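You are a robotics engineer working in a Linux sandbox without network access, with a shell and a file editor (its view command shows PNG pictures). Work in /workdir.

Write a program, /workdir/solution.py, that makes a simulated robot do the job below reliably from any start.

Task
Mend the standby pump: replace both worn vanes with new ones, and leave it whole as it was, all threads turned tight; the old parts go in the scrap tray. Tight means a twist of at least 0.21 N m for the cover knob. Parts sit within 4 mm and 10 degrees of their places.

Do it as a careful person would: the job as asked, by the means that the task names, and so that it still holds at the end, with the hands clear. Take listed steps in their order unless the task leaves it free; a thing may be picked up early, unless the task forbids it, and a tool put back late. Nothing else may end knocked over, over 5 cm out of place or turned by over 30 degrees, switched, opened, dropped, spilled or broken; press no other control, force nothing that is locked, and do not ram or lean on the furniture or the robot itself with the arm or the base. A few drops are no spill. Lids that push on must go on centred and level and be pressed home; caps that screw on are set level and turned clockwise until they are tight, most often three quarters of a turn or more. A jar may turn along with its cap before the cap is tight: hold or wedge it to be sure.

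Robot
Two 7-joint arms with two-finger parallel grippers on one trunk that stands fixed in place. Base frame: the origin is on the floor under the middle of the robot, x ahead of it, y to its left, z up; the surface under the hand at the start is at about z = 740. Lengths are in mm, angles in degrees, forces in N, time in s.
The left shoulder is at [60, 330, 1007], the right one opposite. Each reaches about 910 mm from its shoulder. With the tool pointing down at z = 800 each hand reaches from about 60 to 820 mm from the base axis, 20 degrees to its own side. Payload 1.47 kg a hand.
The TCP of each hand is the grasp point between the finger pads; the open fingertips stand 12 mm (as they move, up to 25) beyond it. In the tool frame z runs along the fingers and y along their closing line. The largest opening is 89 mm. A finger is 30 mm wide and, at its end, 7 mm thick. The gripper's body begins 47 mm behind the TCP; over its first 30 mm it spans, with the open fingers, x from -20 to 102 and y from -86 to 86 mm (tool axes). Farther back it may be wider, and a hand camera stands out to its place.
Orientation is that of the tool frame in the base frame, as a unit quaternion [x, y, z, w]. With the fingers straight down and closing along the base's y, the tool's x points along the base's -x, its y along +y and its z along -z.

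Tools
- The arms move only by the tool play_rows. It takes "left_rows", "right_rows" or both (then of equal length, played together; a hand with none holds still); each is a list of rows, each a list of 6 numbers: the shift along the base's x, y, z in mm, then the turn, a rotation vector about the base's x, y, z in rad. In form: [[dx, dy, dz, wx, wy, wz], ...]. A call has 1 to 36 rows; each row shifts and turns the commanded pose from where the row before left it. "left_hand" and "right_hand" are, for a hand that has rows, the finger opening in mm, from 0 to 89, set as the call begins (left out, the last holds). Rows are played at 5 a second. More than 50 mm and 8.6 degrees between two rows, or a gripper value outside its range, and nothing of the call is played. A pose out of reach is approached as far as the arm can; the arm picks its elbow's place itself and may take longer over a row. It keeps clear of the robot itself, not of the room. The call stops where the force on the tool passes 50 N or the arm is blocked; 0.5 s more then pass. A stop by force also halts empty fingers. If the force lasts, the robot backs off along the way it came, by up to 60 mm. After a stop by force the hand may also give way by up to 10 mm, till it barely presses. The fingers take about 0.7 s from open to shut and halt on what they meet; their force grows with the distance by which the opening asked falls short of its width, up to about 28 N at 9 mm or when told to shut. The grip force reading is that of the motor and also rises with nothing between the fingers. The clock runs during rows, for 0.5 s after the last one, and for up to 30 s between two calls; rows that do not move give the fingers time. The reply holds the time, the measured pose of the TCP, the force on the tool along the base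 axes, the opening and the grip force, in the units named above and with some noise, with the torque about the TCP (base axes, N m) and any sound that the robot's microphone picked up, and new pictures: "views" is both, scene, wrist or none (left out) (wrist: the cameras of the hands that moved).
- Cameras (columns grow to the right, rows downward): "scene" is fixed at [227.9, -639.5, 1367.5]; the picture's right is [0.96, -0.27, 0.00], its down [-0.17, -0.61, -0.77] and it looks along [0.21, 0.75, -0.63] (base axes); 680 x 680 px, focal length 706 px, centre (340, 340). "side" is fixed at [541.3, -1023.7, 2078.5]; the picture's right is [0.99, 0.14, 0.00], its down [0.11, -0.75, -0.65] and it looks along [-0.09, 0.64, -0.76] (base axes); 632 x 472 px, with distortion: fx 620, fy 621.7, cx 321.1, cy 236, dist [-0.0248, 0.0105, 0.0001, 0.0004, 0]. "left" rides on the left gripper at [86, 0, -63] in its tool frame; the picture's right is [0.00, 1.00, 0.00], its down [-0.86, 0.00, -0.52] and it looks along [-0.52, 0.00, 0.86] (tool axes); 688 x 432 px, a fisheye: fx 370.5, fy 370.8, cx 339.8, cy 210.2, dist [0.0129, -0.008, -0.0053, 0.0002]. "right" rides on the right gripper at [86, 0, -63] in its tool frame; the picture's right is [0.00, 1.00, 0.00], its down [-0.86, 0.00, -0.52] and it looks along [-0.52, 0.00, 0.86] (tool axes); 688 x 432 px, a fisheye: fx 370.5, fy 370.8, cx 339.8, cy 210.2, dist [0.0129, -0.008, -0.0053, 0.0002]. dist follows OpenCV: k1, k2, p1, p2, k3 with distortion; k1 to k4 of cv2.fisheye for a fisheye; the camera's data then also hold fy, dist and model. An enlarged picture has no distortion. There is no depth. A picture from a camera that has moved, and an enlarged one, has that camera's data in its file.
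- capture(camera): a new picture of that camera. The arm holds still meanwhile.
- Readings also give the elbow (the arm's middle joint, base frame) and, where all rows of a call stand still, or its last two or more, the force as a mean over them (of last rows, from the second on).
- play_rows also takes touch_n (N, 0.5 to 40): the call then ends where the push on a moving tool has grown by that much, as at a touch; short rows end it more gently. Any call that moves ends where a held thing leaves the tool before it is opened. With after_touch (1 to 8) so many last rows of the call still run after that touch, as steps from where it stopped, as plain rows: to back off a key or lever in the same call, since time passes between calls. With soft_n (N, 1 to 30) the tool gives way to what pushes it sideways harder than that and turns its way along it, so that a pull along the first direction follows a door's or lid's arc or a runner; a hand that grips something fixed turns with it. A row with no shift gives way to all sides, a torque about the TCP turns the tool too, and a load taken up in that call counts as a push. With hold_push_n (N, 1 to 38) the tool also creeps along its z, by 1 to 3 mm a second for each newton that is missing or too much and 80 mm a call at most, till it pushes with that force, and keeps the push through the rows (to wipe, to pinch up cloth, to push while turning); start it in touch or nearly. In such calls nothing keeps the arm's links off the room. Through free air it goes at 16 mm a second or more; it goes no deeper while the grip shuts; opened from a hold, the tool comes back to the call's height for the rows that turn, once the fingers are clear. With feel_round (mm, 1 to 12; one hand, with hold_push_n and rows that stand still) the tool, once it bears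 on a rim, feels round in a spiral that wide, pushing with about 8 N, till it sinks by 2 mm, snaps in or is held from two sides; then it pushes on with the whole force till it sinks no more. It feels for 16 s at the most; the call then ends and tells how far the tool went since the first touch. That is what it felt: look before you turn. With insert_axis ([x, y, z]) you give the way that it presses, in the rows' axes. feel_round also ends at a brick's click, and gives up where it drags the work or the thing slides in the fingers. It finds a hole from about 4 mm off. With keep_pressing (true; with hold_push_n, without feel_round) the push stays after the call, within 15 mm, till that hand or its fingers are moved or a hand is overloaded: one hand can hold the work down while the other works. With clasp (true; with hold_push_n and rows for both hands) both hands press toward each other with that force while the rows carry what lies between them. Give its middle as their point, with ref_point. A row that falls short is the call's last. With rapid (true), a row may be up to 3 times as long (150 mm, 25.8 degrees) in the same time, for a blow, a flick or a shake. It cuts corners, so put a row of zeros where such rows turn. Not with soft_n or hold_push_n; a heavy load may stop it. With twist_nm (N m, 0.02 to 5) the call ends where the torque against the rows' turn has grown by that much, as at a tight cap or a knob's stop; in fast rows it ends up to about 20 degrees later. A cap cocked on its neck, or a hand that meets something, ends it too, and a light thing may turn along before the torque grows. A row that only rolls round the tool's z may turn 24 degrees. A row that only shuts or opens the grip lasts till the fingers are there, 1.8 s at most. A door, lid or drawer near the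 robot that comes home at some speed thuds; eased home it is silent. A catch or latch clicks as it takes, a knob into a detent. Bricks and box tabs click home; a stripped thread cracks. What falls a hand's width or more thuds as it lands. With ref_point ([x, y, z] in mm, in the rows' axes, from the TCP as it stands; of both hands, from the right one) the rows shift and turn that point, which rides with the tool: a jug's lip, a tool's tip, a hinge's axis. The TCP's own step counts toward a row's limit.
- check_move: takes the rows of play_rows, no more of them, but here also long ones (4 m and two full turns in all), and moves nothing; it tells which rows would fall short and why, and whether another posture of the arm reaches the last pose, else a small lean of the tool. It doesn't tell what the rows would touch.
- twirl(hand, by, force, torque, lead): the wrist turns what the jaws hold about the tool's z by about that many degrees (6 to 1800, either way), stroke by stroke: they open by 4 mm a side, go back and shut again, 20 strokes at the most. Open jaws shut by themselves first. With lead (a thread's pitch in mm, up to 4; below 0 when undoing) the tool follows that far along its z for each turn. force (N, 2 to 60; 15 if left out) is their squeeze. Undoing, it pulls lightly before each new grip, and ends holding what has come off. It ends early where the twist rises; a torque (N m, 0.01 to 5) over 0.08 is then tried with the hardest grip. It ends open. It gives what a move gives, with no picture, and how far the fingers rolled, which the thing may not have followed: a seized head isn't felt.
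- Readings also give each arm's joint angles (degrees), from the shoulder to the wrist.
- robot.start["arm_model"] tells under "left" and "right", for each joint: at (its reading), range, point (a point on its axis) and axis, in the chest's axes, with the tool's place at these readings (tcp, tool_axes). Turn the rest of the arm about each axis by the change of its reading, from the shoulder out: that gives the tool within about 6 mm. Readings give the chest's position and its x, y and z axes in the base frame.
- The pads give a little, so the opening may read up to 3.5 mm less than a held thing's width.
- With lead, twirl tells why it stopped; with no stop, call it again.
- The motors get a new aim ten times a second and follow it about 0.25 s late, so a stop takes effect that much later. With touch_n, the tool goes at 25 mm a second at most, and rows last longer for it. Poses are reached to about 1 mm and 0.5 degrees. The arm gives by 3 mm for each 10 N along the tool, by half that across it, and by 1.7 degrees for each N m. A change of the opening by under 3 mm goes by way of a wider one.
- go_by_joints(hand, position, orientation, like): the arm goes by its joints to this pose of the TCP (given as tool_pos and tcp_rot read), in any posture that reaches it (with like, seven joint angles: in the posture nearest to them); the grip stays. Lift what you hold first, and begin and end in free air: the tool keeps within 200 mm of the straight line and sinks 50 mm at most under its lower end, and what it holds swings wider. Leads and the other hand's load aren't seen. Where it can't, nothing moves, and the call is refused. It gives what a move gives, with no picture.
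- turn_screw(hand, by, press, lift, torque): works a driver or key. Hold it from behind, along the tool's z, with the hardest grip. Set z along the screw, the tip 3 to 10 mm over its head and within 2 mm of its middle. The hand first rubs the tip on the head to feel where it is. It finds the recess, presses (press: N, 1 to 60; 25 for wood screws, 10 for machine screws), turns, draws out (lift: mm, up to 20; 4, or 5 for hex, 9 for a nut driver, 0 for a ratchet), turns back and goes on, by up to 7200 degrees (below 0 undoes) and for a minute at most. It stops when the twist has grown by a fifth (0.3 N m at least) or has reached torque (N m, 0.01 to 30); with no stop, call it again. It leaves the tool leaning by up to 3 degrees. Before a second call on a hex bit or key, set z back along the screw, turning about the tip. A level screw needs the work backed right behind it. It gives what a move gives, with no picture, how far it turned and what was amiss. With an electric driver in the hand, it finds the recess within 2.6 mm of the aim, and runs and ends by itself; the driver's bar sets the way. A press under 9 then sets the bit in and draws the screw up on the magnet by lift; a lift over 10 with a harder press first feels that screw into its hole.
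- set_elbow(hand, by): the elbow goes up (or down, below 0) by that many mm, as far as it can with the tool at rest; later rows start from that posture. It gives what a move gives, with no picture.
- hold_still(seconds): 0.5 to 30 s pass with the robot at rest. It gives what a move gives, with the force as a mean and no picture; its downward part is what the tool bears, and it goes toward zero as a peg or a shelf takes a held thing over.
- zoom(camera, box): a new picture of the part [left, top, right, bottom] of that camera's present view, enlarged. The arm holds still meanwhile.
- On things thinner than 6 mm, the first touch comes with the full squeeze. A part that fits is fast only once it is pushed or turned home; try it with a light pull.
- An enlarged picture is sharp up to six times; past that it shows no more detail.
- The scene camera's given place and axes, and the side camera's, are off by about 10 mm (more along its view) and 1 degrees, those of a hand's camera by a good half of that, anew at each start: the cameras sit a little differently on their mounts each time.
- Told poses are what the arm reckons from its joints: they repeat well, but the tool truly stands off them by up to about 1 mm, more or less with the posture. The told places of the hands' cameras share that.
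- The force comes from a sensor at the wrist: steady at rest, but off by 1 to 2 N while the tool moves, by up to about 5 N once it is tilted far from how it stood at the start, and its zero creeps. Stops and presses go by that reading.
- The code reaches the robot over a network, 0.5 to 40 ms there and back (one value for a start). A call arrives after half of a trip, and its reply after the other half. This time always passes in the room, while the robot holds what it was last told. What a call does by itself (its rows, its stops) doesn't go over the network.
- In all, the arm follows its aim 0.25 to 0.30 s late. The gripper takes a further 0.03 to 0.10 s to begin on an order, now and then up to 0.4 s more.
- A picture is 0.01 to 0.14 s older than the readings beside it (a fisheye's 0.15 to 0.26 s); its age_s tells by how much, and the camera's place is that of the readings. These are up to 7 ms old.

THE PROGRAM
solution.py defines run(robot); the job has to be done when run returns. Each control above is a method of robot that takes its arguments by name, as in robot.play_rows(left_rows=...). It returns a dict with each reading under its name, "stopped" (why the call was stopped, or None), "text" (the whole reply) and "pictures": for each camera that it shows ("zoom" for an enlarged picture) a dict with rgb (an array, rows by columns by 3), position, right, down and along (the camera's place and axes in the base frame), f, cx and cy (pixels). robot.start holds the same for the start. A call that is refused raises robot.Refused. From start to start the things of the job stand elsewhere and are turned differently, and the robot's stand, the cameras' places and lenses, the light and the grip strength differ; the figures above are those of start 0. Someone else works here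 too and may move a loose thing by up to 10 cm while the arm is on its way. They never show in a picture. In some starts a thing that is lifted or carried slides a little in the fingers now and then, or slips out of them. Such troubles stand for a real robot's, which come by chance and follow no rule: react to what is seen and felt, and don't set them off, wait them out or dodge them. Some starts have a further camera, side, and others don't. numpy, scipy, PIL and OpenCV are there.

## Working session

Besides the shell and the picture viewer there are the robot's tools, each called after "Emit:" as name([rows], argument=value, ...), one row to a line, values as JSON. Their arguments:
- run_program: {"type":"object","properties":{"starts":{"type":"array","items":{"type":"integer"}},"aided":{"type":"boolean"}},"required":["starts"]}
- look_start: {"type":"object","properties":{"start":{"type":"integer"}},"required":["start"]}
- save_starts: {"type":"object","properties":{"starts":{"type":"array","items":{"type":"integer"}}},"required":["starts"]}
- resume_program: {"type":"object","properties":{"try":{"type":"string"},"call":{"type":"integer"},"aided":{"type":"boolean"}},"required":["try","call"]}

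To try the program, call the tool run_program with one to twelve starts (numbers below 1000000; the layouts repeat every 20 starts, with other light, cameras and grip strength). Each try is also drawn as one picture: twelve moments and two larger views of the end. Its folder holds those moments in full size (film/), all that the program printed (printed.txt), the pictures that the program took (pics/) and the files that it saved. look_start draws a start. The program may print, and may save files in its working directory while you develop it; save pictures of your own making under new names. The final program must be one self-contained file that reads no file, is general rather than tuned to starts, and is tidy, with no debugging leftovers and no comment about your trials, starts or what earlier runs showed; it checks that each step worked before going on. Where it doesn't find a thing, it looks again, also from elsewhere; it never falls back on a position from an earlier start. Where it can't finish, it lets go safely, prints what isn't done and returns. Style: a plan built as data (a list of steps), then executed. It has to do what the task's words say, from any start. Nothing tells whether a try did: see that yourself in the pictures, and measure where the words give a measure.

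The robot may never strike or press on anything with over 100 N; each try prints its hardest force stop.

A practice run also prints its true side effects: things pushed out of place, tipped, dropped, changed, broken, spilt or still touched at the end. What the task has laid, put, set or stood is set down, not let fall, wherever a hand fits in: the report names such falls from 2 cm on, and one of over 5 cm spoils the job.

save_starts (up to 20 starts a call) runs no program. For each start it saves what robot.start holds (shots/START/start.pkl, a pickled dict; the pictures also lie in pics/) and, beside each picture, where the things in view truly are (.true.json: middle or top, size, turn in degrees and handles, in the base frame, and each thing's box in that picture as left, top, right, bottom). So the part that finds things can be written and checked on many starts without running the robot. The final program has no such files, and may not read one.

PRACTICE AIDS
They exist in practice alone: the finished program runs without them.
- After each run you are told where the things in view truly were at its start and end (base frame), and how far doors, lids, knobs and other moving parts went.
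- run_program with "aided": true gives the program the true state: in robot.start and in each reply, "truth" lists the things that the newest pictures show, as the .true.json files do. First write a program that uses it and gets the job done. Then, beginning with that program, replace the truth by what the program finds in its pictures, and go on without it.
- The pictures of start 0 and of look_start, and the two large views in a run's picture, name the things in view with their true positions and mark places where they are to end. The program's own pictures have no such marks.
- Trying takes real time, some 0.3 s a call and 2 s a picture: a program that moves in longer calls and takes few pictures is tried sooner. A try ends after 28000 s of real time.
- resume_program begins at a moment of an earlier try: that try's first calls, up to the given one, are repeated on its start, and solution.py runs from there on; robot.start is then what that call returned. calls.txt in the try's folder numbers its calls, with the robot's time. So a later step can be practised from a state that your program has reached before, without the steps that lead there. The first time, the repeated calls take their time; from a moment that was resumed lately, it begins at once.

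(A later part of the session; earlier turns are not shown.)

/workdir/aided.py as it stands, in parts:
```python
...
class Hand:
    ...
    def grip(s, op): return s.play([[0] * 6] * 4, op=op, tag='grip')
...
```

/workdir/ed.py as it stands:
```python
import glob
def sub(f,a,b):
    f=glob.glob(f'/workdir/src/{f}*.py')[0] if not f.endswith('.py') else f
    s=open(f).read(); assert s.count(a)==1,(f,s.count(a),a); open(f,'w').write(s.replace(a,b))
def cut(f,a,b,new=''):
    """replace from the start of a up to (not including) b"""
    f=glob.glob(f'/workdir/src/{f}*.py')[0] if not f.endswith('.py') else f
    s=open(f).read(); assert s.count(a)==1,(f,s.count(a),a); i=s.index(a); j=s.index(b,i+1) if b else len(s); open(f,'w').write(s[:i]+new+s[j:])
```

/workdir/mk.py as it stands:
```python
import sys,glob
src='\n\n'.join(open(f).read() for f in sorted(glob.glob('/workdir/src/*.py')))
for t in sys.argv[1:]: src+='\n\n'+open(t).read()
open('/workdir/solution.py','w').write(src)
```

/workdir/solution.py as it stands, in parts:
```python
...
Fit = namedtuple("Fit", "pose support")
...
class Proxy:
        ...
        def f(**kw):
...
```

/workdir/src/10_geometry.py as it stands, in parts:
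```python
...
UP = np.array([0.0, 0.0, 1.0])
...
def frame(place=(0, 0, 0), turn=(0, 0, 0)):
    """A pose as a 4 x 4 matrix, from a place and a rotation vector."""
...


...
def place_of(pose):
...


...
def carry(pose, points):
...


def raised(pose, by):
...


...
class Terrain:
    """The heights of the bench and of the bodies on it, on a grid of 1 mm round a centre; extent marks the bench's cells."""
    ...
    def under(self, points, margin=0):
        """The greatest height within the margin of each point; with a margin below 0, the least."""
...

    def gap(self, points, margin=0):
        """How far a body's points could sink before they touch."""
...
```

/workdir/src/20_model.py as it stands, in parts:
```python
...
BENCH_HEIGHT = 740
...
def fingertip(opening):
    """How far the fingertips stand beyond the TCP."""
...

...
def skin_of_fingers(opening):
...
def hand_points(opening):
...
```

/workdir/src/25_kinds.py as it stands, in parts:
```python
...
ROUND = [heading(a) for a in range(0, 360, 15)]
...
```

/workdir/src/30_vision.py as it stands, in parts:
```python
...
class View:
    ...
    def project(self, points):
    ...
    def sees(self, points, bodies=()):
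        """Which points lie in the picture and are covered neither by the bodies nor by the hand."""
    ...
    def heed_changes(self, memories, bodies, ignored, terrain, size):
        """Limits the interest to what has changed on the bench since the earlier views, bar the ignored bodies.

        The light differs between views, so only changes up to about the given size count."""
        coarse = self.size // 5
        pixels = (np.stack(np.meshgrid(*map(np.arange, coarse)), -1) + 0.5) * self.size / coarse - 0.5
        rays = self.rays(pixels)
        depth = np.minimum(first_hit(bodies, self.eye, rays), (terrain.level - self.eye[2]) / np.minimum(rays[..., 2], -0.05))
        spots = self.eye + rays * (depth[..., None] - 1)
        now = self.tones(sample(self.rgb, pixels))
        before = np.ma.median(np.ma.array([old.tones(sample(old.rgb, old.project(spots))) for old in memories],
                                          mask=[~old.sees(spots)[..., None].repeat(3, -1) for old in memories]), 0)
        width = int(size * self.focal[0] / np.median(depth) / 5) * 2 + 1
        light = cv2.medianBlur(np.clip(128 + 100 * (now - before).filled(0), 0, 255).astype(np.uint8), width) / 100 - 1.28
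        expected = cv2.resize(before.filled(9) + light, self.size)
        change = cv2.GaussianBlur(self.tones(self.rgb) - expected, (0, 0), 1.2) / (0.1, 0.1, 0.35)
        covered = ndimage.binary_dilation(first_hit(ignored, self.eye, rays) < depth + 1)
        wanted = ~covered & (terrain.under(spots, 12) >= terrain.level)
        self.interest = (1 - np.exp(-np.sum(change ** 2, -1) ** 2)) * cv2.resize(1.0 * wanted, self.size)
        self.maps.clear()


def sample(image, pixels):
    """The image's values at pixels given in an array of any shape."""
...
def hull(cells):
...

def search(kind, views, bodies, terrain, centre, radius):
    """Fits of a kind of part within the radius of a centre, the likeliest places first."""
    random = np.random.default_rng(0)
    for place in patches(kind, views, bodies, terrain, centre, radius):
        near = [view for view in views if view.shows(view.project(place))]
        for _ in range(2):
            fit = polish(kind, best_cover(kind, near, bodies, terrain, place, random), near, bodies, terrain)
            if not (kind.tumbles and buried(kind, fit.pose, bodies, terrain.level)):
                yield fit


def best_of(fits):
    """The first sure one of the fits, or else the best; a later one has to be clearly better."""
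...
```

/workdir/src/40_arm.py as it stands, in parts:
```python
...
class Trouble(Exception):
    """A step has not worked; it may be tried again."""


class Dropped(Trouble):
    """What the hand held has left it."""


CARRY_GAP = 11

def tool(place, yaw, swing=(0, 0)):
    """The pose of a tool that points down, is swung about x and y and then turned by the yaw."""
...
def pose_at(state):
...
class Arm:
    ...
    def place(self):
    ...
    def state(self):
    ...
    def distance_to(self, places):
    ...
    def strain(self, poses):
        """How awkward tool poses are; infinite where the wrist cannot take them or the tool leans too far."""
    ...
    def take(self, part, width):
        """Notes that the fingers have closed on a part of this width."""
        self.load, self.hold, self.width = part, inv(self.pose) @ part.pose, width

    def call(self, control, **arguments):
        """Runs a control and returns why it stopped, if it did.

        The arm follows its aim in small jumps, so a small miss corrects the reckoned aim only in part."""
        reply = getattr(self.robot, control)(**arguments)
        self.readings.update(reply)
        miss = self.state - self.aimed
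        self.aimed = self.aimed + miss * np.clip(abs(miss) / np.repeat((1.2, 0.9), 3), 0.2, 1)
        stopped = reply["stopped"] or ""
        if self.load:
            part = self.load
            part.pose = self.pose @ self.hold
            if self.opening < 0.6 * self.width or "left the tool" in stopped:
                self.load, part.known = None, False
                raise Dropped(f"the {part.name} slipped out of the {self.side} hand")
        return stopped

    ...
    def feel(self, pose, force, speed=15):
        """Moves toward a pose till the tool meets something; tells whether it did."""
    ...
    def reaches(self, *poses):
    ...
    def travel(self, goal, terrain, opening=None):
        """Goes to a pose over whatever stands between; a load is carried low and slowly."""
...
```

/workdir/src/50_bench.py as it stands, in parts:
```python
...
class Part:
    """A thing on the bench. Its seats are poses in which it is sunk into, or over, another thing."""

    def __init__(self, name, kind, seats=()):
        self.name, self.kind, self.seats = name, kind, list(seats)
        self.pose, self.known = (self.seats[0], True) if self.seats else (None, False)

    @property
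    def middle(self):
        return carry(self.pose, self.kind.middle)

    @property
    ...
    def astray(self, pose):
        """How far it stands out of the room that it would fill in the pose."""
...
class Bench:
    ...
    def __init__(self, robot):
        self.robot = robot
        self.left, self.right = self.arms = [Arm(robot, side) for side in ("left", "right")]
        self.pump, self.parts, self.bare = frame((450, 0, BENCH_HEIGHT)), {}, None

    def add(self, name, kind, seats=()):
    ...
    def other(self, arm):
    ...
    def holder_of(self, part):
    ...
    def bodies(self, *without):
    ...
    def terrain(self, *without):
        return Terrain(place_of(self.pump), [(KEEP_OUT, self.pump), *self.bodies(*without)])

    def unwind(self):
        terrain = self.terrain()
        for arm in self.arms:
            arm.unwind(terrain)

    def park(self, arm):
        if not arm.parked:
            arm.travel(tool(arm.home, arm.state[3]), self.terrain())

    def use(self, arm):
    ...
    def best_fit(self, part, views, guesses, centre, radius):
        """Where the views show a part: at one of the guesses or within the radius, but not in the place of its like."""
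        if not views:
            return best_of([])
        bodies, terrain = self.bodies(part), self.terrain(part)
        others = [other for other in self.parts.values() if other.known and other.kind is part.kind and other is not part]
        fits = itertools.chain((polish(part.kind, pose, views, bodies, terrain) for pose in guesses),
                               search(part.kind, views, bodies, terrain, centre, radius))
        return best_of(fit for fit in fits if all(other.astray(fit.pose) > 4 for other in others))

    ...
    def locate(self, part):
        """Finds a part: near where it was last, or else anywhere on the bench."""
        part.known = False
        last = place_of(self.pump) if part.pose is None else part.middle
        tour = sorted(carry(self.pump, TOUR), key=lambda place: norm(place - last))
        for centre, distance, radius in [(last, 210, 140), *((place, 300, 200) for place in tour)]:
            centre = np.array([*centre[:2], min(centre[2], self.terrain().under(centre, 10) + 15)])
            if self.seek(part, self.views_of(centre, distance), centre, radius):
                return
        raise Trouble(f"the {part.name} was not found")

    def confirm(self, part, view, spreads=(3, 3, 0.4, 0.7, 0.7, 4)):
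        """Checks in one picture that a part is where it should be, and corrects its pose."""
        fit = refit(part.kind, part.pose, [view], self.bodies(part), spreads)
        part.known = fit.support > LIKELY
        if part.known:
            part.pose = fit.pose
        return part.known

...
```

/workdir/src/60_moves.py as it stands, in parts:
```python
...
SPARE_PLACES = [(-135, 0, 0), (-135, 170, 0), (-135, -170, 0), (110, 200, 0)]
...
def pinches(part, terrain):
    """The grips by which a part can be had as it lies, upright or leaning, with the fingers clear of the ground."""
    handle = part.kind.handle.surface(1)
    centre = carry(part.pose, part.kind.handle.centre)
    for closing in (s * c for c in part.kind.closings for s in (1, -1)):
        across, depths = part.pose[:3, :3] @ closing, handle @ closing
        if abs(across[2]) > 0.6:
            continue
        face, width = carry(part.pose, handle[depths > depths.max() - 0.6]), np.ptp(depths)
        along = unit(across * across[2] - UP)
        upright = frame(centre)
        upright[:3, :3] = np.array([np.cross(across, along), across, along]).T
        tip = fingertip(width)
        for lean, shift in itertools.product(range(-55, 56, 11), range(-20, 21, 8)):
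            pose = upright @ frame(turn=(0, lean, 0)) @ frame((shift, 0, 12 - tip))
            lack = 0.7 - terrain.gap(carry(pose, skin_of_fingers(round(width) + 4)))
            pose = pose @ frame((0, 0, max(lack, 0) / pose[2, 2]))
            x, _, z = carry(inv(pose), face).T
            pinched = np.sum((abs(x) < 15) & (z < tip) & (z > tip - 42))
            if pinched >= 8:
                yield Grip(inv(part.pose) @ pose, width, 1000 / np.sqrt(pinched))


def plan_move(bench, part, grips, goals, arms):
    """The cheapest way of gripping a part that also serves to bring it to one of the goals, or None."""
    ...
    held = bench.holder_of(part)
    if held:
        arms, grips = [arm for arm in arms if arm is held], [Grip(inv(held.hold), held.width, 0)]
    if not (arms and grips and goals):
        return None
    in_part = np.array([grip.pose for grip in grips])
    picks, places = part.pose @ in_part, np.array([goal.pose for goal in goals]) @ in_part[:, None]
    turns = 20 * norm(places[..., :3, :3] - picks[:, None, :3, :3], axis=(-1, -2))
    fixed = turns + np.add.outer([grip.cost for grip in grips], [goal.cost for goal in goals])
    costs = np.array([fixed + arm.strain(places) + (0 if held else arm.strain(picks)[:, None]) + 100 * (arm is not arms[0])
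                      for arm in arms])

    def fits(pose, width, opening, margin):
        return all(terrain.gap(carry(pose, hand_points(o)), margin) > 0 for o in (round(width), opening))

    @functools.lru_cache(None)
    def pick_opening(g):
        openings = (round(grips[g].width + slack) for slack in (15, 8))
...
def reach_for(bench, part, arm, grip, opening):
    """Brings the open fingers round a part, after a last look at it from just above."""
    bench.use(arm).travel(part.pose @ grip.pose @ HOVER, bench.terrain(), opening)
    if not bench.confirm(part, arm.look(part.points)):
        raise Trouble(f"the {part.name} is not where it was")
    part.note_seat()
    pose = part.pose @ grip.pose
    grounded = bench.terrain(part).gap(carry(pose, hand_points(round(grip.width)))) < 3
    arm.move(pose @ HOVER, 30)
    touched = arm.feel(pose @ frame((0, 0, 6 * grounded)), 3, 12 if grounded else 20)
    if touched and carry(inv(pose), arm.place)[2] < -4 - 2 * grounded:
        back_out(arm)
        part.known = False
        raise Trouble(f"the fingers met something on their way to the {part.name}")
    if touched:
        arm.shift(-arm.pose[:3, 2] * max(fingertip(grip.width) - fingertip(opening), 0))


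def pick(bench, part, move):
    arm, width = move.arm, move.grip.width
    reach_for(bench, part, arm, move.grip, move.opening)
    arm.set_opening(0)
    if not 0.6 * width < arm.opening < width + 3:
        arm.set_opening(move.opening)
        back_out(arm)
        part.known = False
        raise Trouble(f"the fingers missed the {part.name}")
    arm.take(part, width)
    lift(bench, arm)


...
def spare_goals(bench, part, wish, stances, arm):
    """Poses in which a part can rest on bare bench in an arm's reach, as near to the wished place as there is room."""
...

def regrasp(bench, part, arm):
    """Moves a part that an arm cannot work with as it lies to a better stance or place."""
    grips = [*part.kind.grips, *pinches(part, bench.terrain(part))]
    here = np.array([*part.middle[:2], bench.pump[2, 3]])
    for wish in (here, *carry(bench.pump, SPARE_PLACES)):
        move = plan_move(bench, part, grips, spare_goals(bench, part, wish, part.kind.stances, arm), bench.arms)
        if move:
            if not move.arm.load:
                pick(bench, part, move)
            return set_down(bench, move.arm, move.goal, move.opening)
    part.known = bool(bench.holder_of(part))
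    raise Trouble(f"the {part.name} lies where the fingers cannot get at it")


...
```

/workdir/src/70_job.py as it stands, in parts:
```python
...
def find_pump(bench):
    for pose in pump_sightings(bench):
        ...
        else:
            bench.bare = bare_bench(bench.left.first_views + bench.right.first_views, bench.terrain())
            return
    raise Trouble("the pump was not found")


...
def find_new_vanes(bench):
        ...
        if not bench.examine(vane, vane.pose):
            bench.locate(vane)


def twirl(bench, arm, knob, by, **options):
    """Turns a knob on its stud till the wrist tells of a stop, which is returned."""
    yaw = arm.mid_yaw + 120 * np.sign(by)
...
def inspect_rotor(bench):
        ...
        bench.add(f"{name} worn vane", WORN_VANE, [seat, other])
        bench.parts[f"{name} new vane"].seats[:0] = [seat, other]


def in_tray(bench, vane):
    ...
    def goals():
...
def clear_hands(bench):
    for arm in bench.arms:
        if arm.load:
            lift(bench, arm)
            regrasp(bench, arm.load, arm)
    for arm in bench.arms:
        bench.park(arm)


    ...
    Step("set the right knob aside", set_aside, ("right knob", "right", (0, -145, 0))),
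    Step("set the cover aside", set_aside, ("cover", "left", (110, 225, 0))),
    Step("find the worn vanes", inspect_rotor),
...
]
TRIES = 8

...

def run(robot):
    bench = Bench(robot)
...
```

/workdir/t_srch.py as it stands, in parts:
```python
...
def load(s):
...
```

```bash
cd /workdir; cat > t_res.py <<'E'
import pickle,numpy as np
E=pickle.load(open('x/episodes.pkl','rb')); R=sum((pickle.load(open(f'x/res{h}.pkl','rb')) for h in(0,1)),[])
for kind in('NEW_VANE','WORN_VANE','KNOB_KIND'):
  for wide in(True,False):
    G=np.array([(r[1],*r[4:]) for n,rows in R if E[n]['kind']==kind and E[n]['wide']==wide for r in rows if r[0]<3])
    B=[(E[n]['run'][4:],E[n]['fit'],round(r[0]),*np.round((r[1],*r[4:]),2).tolist()) for n,rows in R if E[n]['kind']==kind and E[n]['wide']==wide for r in rows if r[0]>12 and r[1]>.42]
    print(kind,wide,len(G),'good sup,fill,seen,gap p0/5/50:',[np.round(np.percentile(G[:,i],[0,5,50]),2).tolist() for i in range(4)],'gapmax',G[:,3].max().round(1))
    for b in sorted(B,key=lambda b:-b[3])[:14]: print('    ',b)
E
python3 t_res.py; grep -n "COVER_KIND\|DELIB.*cover" runs/024_start1/log.txt | cut -c1-170 | tail -22
```

```text
NEW_VANE True 42 good sup,fill,seen,gap p0/5/50: [[0.68, 0.72, 0.85], [0.69, 0.81, 0.99], [0.39, 0.41, 0.95], [-41.9, -14.05, -2.14]] gapmax 0.0
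     ('start2', 227, 614, 1.0, 0.74, 0.26, 0.01)
     ('start2', 270, 438, 1.0, 0.84, 0.23, -0.0)
     ('start2', 255, 608, 0.84, 0.2, 0.22, -1.39)
     ('start2', 270, 414, 0.84, 0.32, 0.19, -1.19)
     ('start2', 227, 601, 0.76, 0.16, 0.33, -0.47)
     ('start2', 255, 611, 0.76, 0.3, 0.18, -1.64)
     ('start2', 270, 421, 0.76, 0.61, 0.09, -1.74)
     ('start2', 270, 415, 0.72, 0.83, 0.05, -1.13)
     ('start2', 270, 200, 0.71, 0.47, 0.15, -0.0)
     ('start3', 92, 185, 0.7, 0.89, 0.31, -18.71)
     ('start6', 79, 29, 0.65, 0.76, 0.67, 1.19)
     ('start6', 79, 29, 0.6, 0.76, 0.67, 1.24)
     ('start6', 152, 28, 0.6, 0.95, 0.36, 3.21)
     ('start2', 270, 217, 0.56, 0.87, 0.04, 0.39)
NEW_VANE False 54 good sup,fill,seen,gap p0/5/50: [[0.65, 0.7, 0.83], [0.82, 0.83, 0.91], [0.58, 0.62, 0.96], [-44.44, -44.36, -13.36]] gapmax -0.1
     ('start6', 133, 198, 0.51, 0.04, 0.22, -42.64)
WORN_VANE True 48 good sup,fill,seen,gap p0/5/50: [[0.51, 0.61, 0.91], [0.52, 0.59, 0.78], [0.66, 0.66, 1.0], [-43.85, -7.95, -0.11]] gapmax 0.0
WORN_VANE False 65 good sup,fill,seen,gap p0/5/50: [[0.49, 0.55, 0.87], [0.62, 0.67, 0.86], [0.63, 0.66, 0.91], [-44.44, -43.78, -0.25]] gapmax 0.0
     ('start8', 60, 135, 0.44, 0.0, 0.16, -44.55)
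KNOB_KIND True 31 good sup,fill,seen,gap p0/5/50: [[0.59, 0.65, 0.77], [0.93, 0.93, 0.97], [0.67, 0.75, 0.99], [-15.18, -7.8, -0.01]] gapmax 0.8
KNOB_KIND False 44 good sup,fill,seen,gap p0/5/50: [[0.75, 0.75, 0.8], [0.9, 0.91, 0.96], [0.84, 0.85, 1.0], [-13.71, -11.08, 0.42]] gapmax 0.8
420:   polish [128] COVER_KIND sup 0.66 at [489.1 103.3 800.8] tilt 25.8 yaw -6.9 | err [ -39.9 -132.7   29.8] true tilt 0 yaw -121.0 (0.9s)
421:   polish [129] COVER_KIND sup 0.67 at [489.1 103.3 800.8] tilt 25.8 yaw 173.1 | err [ -39.9 -132.7   29.8] true tilt 0 yaw -121.0 (0.6s)
422:   polish [130] COVER_KIND sup 0.67 at [489.1 103.3 800.8] tilt 25.8 yaw 173.1 | err [ -39.9 -132.7   29.8] true tilt 0 yaw -121.0 (0.4s)
426:   refit [131] COVER_KIND sup 0.68 at [489.3 104.3 800.9] tilt 26.0 yaw -6.5 | err [ -39.7 -131.7   29.9] true tilt 0 yaw -121.0 (0.2s)
432:   refit [132] COVER_KIND sup 0.65 at [512.9 234.5 799.5] tilt 0.2 yaw 0.5 | err [-16.1  -1.5  28.5] true tilt 0 yaw -121.0 (0.1s)
433:   refit [133] COVER_KIND sup 0.65 at [512.9 234.5 799.4] tilt 0.2 yaw 0.5 | err [-16.1  -1.5  28.4] true tilt 0 yaw -121.0 (0.1s)
434:   refit [134] COVER_KIND sup 0.66 at [512.9 234.5 799.3] tilt 0.3 yaw 0.4 | err [-16.1  -1.5  28.3] true tilt 0 yaw -121.0 (0.1s)
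439:   refit [135] COVER_KIND sup 0.77 at [513.3 235.6 771.4] tilt 0.5 yaw 0.6 | err [-15.7  -0.4   0.4] true tilt 0 yaw -121.0 (0.1s)
442:   refit [136] COVER_KIND sup 0.66 at [514.  235.4 771.5] tilt 0.6 yaw 0.7 | err [-15.   -0.6   0.5] true tilt 0 yaw -121.0 (0.1s)
452:   polish [137] COVER_KIND sup 0.09 at [482.4 162.6 818.4] tilt 0.0 yaw -0.2 | err [-46.6 -73.4  47.4] true tilt 0 yaw -121.0 (0.8s)
453:   polish [138] COVER_KIND sup 0.70 at [502.  206.  775.9] tilt 3.0 yaw 0.7 | err [-27.  -30.    4.9] true tilt 0 yaw -121.0 (0.5s)
457:   polish [139] COVER_KIND sup 0.67 at [502.4 206.  776.1] tilt 2.9 yaw 0.4 | err [-26.6 -30.    5.1] true tilt 0 yaw -121.0 (0.7s)
458:   polish [140] COVER_KIND sup 0.67 at [502.4 206.  776.1] tilt 3.0 yaw 0.4 | err [-26.6 -30.    5.1] true tilt 0 yaw -121.0 (0.7s)
459:   polish [141] COVER_KIND sup 0.67 at [502.4 206.  776.1] tilt 2.9 yaw 0.4 | err [-26.6 -30.    5.1] true tilt 0 yaw -121.0 (0.6s)
462:   refit [142] COVER_KIND sup 0.70 at [502.3 206.1 776.4] tilt 3.1 yaw 0.5 | err [-26.7 -29.9   5.4] true tilt 0 yaw -121.0 (0.1s)
468:   refit [143] COVER_KIND sup 0.78 at [420.8   9.4 871.1] tilt 0.6 yaw 1.0 | err [-108.2 -226.6  100.1] true tilt 0 yaw -121.0 (0.2s)
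469:   refit [144] COVER_KIND sup 0.79 at [420.8   9.4 871. ] tilt 0.6 yaw 1.0 | err [-108.2 -226.6  100. ] true tilt 0 yaw -121.0 (0.1s)
470:   refit [145] COVER_KIND sup 0.79 at [420.7   9.4 870.9] tilt 0.6 yaw 1.0 | err [-108.3 -226.6   99.9] true tilt 0 yaw -121.0 (0.1s)
540:   refit [146] COVER_KIND sup 0.73 at [419.6  10.3 864.7] tilt 2.4 yaw 0.6 | err [0.6 0.3 0.7] true tilt 2 yaw -90.0 (0.1s)
541:   refit [147] COVER_KIND sup 0.73 at [419.6  10.3 864.6] tilt 2.4 yaw 0.7 | err [0.6 0.3 0.6] true tilt 2 yaw -90.0 (0.1s)
542:   refit [148] COVER_KIND sup 0.73 at [419.6  10.3 864.6] tilt 2.4 yaw 0.7 | err [0.6 0.3 0.6] true tilt 2 yaw -90.0 (0.1s)
547:   refit [149] COVER_KIND sup 0.75 at [420.7  10.  821.1] tilt 0.2 yaw 0.6 | err [0.7 0.  0.1] true tilt 0 yaw -90.0 (0.1s)
```

```bash
cd /workdir; python3 - <<'E'
from ed import *
sub('30',"width = int(size * self.focal[0] / np.median(depth) / 5) * 2 + 1","width = int(min(size * self.focal[0] / np.median(depth) / 4, 75)) * 2 + 1")
sub('30','def search(kind,','''def weighed(kind, fit, views, bodies):
    """A fit, with less support if little of the part would be in sight or if that lacks its colour."""
    inner = carry(fit.pose, kind.middle + 0.85 * (kind.skin - kind.middle))
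    seen = np.array([view.sees(carry(fit.pose, kind.skin), bodies) for view in views])
    likeness = np.array([sample(view.likeness(kind.colour), view.project(inner)) for view in views])
    sight, fill = np.sort(seen.mean(1))[-2:].mean(), np.sum(likeness * seen) / (seen.sum() + 1)
    return Fit(fit.pose, fit.support * min(sight / 0.55, 1) * min(fill / 0.55, 1))


def search(kind,''')
sub('40','''class Dropped(Trouble):
    """What the hand held has left it."""


''','')
sub('40','''    """A step has not worked; it may be tried again."""
''','''    """A step has not worked; it may be tried again, and has used up so many of its tries."""

    def __init__(self, text, tries=1):
        super().__init__(text)
        self.tries = tries
''')
sub('40','''                self.load, part.known = None, False
                raise Dropped(''','''                self.load, part.known, part.fallen = None, False, True
                raise Trouble(''')
sub('40','''        self.load, self.hold, self.width = part, inv(self.pose) @ part.pose, width
''','''        self.load, self.hold, self.width = part, inv(self.pose) @ part.pose, width
        part.fallen, part.misses = False, 0
''')
sub('50','''    """A thing on the bench. Its seats are poses in which it is sunk into, or over, another thing."""''',
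'''    """A thing on the bench. Its seats are poses in which it is sunk into, or over, another thing.

    fallen tells that it was not set down where it is, and misses counts the failed tries to pick it up."""''')
sub('50','''else (None, False)
''','''else (None, False)
        self.fallen, self.misses = False, 0
''')
sub('50','''self.pump, self.parts, self.bare = frame((450, 0, BENCH_HEIGHT)), {}, None
''','''self.pump, self.parts = frame((450, 0, BENCH_HEIGHT)), {}
        self.bare, self.extent, self.memories = None, True, []
        self.random = np.random.default_rng(0)
''')
sub('50',"*self.bodies(*without)])","*self.bodies(*without)], self.extent)")
sub('50','''    def unwind(self):
''','''    def remember(self, views):
        """Keeps views of the bench as it now is, against which a fallen part will stand out."""
        for view in views:
            view.own += self.bodies()
        self.memories += views

    def unwind(self):
''')
sub('50','''    def park(self, arm):
        if not arm.parked:
            arm.travel(tool(arm.home, arm.state[3]), self.terrain())
''','''    def park(self, *arms):
        for arm in arms:
            if not arm.parked:
                arm.travel(tool(arm.home, arm.state[3]), self.terrain())
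''')
sub('50','''        fits = itertools.chain((polish''','''        for view in views if self.memories else []:
            view.heed_changes(self.memories, bodies, [(other.kind.solids, other.pose) for other in others], terrain, part.kind.size)
        fits = itertools.chain((polish''')
sub('50',"return best_of(fit for fit in fits if all(other.astray(fit.pose) > 4 for other in others))","return best_of(weighed(part.kind, fit, views, bodies) for fit in fits if all(other.astray(fit.pose) > 4 for other in others))")
sub('50','''raise Trouble(f"the {part.name} was not found")''','''raise Trouble(f"the {part.name} was not found", 4)''')
sub('50',"self.bodies(part), spreads)","self.bodies(part), spreads, (3.5, 2, 1))")
sub('50',"min(centre[2], self.terrain().under(centre, 10) + 15)","min(centre[2], max(self.terrain().under(centre, 10), self.pump[2, 3]) + 15)")
sub('70','''bench.right.first_views, bench.terrain())
''','''bench.right.first_views, bench.terrain())
            bench.extent = hull(bench.bare)
''')
sub('70','''            bench.locate(vane)


def twirl''','''            bench.locate(vane)
    bench.remember(bench.left.first_views + bench.right.first_views)


def twirl''')
sub('70','''.seats[:0] = [seat, other]
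''','''.seats[:0] = [seat, other]
    bench.remember(views)
''')
sub('70','''    for arm in bench.arms:
        bench.park(arm)
''','''    bench.park(*bench.arms)
''')
sub('70','''            regrasp(bench, arm.load, arm)
''','''            if not regrasp(bench, arm.load, arm):
                raise Trouble(f"there is no room for the {arm.load.name}")
''')
sub('70',"(110, 225, 0)","(125, 240, 0)")
cut('70','TRIES = 8','def run(','''TRIES = 14


def attempt(bench, step):
    """Carries out a step, again and again if need be; tells whether it worked."""
    tries = 0
    while tries < TRIES:
        try:
            step.action(bench, *step.arguments)
            return True
        except (Trouble, bench.robot.Refused) as trouble:
            print(f"trouble while trying to {step.text}: {trouble}")
            tries += getattr(trouble, "tries", 1)
    return False


''')
# moves
sub('60',"1000 / np.sqrt(pinched))","1000 / np.sqrt(pinched) + 300 * abs(across[2]))")
sub('60','''    fixed = turns + np.add.outer([grip.cost for grip in grips], [goal.cost for goal in goals])
''','''    whims = 80 * part.misses * bench.random.random(len(grips))
    fixed = turns + np.add.outer([grip.cost for grip in grips] + whims, [goal.cost for goal in goals])
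''')
sub('60','''    if touched:
        arm.shift(-arm.pose[:3, 2] * max(fingertip(grip.width) - fingertip(opening), 0))
''','')
sub('60','''    arm, width = move.arm, move.grip.width
''','''    arm, width = move.arm, move.grip.width
    part.misses += 1
''')
cut('60','def regrasp(',None,'''def carry_over(bench, part, grips, goals, arms, place):
    """Picks a part up by one of the grips and places it at one of the goals, if there is a way; tells whether there was."""
    move = plan_move(bench, part, grips, goals, arms)
    if move:
        if not move.arm.load:
            pick(bench, part, move)
        place(bench, move.arm, move.goal, move.opening)
    return bool(move)


def all_grips(bench, part):
    """Every grip on a part as it lies. The empty hands make room, so that either arm can be tried."""
    bench.park(*(arm for arm in bench.arms if not arm.load))
    return [*part.kind.grips, *pinches(part, bench.terrain(part))]


def regrasp(bench, part, arm):
    """Moves a part that an arm cannot work with as it lies to a better stance or place, if there is a way."""
    grips = all_grips(bench, part)
    here = np.array([*part.middle[:2], bench.pump[2, 3]])
    return any(carry_over(bench, part, grips, spare_goals(bench, part, wish, part.kind.stances, arm), bench.arms, set_down)
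               for wish in (here, *carry(bench.pump, SPARE_PLACES)))


def ways_out(bench, part, terrain):
    """The shifts along which a part is free to slide, first those that end on the most open ground."""
    points, shifts = part.points, []
    floor = min(terrain.gap(points, -1), 0) - 1.5
    for way in ROUND:
        path = np.arange(5, 96, 5)[:, None] * way
        shifts += list(path[np.logical_and.accumulate(terrain.gap(points + path[:, None], -1) > floor)][3::3])
    disc = part.middle + np.array([radius * way for radius in range(10, 61, 10) for way in ROUND])

    def cost(shift):
        steps = abs(terrain.under(disc + shift) - terrain.under(part.middle + shift))
        return np.minimum(steps, 25).mean() + 0.03 * norm(shift) + bench.random.random()

    return sorted(shifts, key=cost)


def presses(bench, part, terrain):
    """Pairs of an arm and a pose in which its shut fingers bear on a part and on nothing else, the best first."""
    relief, found = Terrain(place_of(bench.pump), [(part.kind.solids, part.pose)]), []
    spots = [part.middle, *(part.middle + 0.7 * (bench.random.permutation(part.points)[:24] - part.middle))]
    for yaw, swing in itertools.product(range(0, 360, 30), ((0, 0), (0, 22), (0, -22), (18, 0), (-18, 0))):
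        tips = carry(tool((0, 0, 0), yaw, swing), skin_of_fingers(0))
        lowest = tips[tips[:, 2] < tips[:, 2].min() + 0.5].mean(0)
        for spot in spots:
            pose = tool(spot - lowest, yaw, swing)
            pose = raised(pose, -relief.gap(tips + spot - lowest))
            if terrain.gap(carry(pose, hand_points(0)), 2) > 2.5:
                found += [(arm.strain(pose) + 5 * norm((spot - part.middle)[:2]) + 0.2 * arm.distance_to(spot), arm, pose)
                          for arm in bench.arms]
    return [(arm, pose) for cost, arm, pose in sorted(found, key=lambda f: f[0]) if np.isfinite(cost)]


def drag(bench, part):
    """Bears on a part with shut fingers and slides it toward open ground, if there is a way; tells whether there was."""
    if bench.holder_of(part):
        return False
    bench.park(*bench.arms)
    terrain = bench.terrain(part)
    ways = ((shift, arm, pose) for shift, (arm, pose) in itertools.product(ways_out(bench, part, terrain), presses(bench, part, terrain)[:300])
            if all(terrain.gap(carry(frame(share * shift) @ pose, hand_points(0)), 2) > 1 for share in np.linspace(1, 0.1, 8)))
    for shift, arm, pose in itertools.islice(ways, 60):
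        if arm.reaches(raised(pose, 30), pose, frame(shift) @ pose):
            arm.travel(raised(pose, 30), bench.terrain(), 0)
            part.known, part.misses = False, 0
            if arm.feel(raised(pose, -6), 3):
                arm.move(frame(shift) @ pose_at(arm.aimed), 20, hold_push_n=6, soft_n=12)
                part.pose = frame(shift) @ part.pose
            arm.shift(30 * UP, 60)
            return True
    return False


def bring(bench, part, arrived, goals, place, arms, any_grip=False):
    """Gets a part to where arrived() holds: goals() lists the poses to aim for and place puts it into one.

    A part that has fallen there is picked up and set down anew, unless the fingers keep missing it."""
    ways = [lambda: part.misses > 1 and drag(bench, part),
            lambda: carry_over(bench, part, part.kind.grips, goals(), arms, place),
            lambda: carry_over(bench, part, all_grips(bench, part)[:None if any_grip else len(part.kind.grips)], goals(), arms, place),
            lambda: regrasp(bench, part, arms[0]),
            lambda: drag(bench, part)]
    for _ in range(6):
        if not part.known:
            bench.locate(part)
        if not bench.holder_of(part) and arrived() and (not part.fallen or part.misses > 3):
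            return
        bench.unwind()
        if not any(way() for way in ways):
            part.known, part.misses = bool(bench.holder_of(part)), part.misses + 2
            raise Trouble(f"the {part.name} lies where the fingers cannot get at it", 2)
    raise Trouble(f"the {part.name} does not stay where it is put")
''')
E
python3 mk.py; python3 -c "import solution"; grep -n "tray is not" -B6 runs/024_start1/log.txt | cut -c1-190
```

```text
158-   DELIBERATE DROP first worn vane 0.117367803614008
159-  #174 t644.9 2 l [441.7   6.2 876.4  52.4  -1.9  -0.1] F[0.8 0.  1.1] op4.8  
160-  #175 t646.2 4 l [432.5 -23.4 876.5  58.1  -4.8  -0.4] F[0.  0.2 1.3] op16.7 {'left_hand': 17} 
161-  #176 t647.8 4 l [432.5 -23.8 877.7  58.1  -4.8  -0.4] F[-0.2  0.2  4. ] op5.5 {'left_hand': 0} 
162-  #177 t649.1 4 l [432.5 -23.8 877.7  58.1  -4.8  -0.4] F[-0.2  0.2  4.1] op5.5 {'left_hand': 0} 
163-   refit [34] TRAY_KIND sup 0.00 at [ 389.4 -235.8  752.5] tilt 0.0 yaw 94.4 | err [1.4 0.2 0.5] true tilt 0 yaw -85.0 (0.0s)
164:TROUBLE the tray is not where it was
```

```bash
cd /workdir; ls; ls runs | tail -30; wc -l src/* x/dev.py
```

```text
aided.py
aided_lib.py
cams.py
cfg.py
dev_lib.py
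dv.py
e1.py
e2.py
e3.py
e4.py
ed.py
lg.sh
mk.py
mk.sh
mkdata.py
mkdata_lib.py
mon.txt
pics
runs
shots
show.py
solution.py
src
src_bak1
src_bak2
src_bak3
start0
summ.py
t1.py
t_bare.py
t_cal.py
t_col.py
t_col2.py
t_dims.py
t_end.py
t_ep.py
t_ep2.py
t_miss.py
t_model.py
t_mot.py
t_ov.py
t_res.py
t_slide.py
t_srch.py
t_stuck.py
t_sup.py
t_tone.py
util.py
v
x
014_start19
014_start2
014_start3
014_start4
014_start5
014_start6
014_start7
015_start0
016_start0
017_start0
018_start12
018_start2
018_start5
019_start0
020_start14
020_start2
021_start0
022_start0
022_start12
022_start14
022_start5
023_start12
024_start1
024_start14
024_start19
024_start2
024_start3
024_start6
024_start8
024_start9
   10 src/00_head.py
  177 src/10_geometry.py
   58 src/20_model.py
   56 src/25_kinds.py
  351 src/30_vision.py
  208 src/40_arm.py
  177 src/50_bench.py
  314 src/60_moves.py
  348 src/70_job.py
  110 x/dev.py
 1809 total
```

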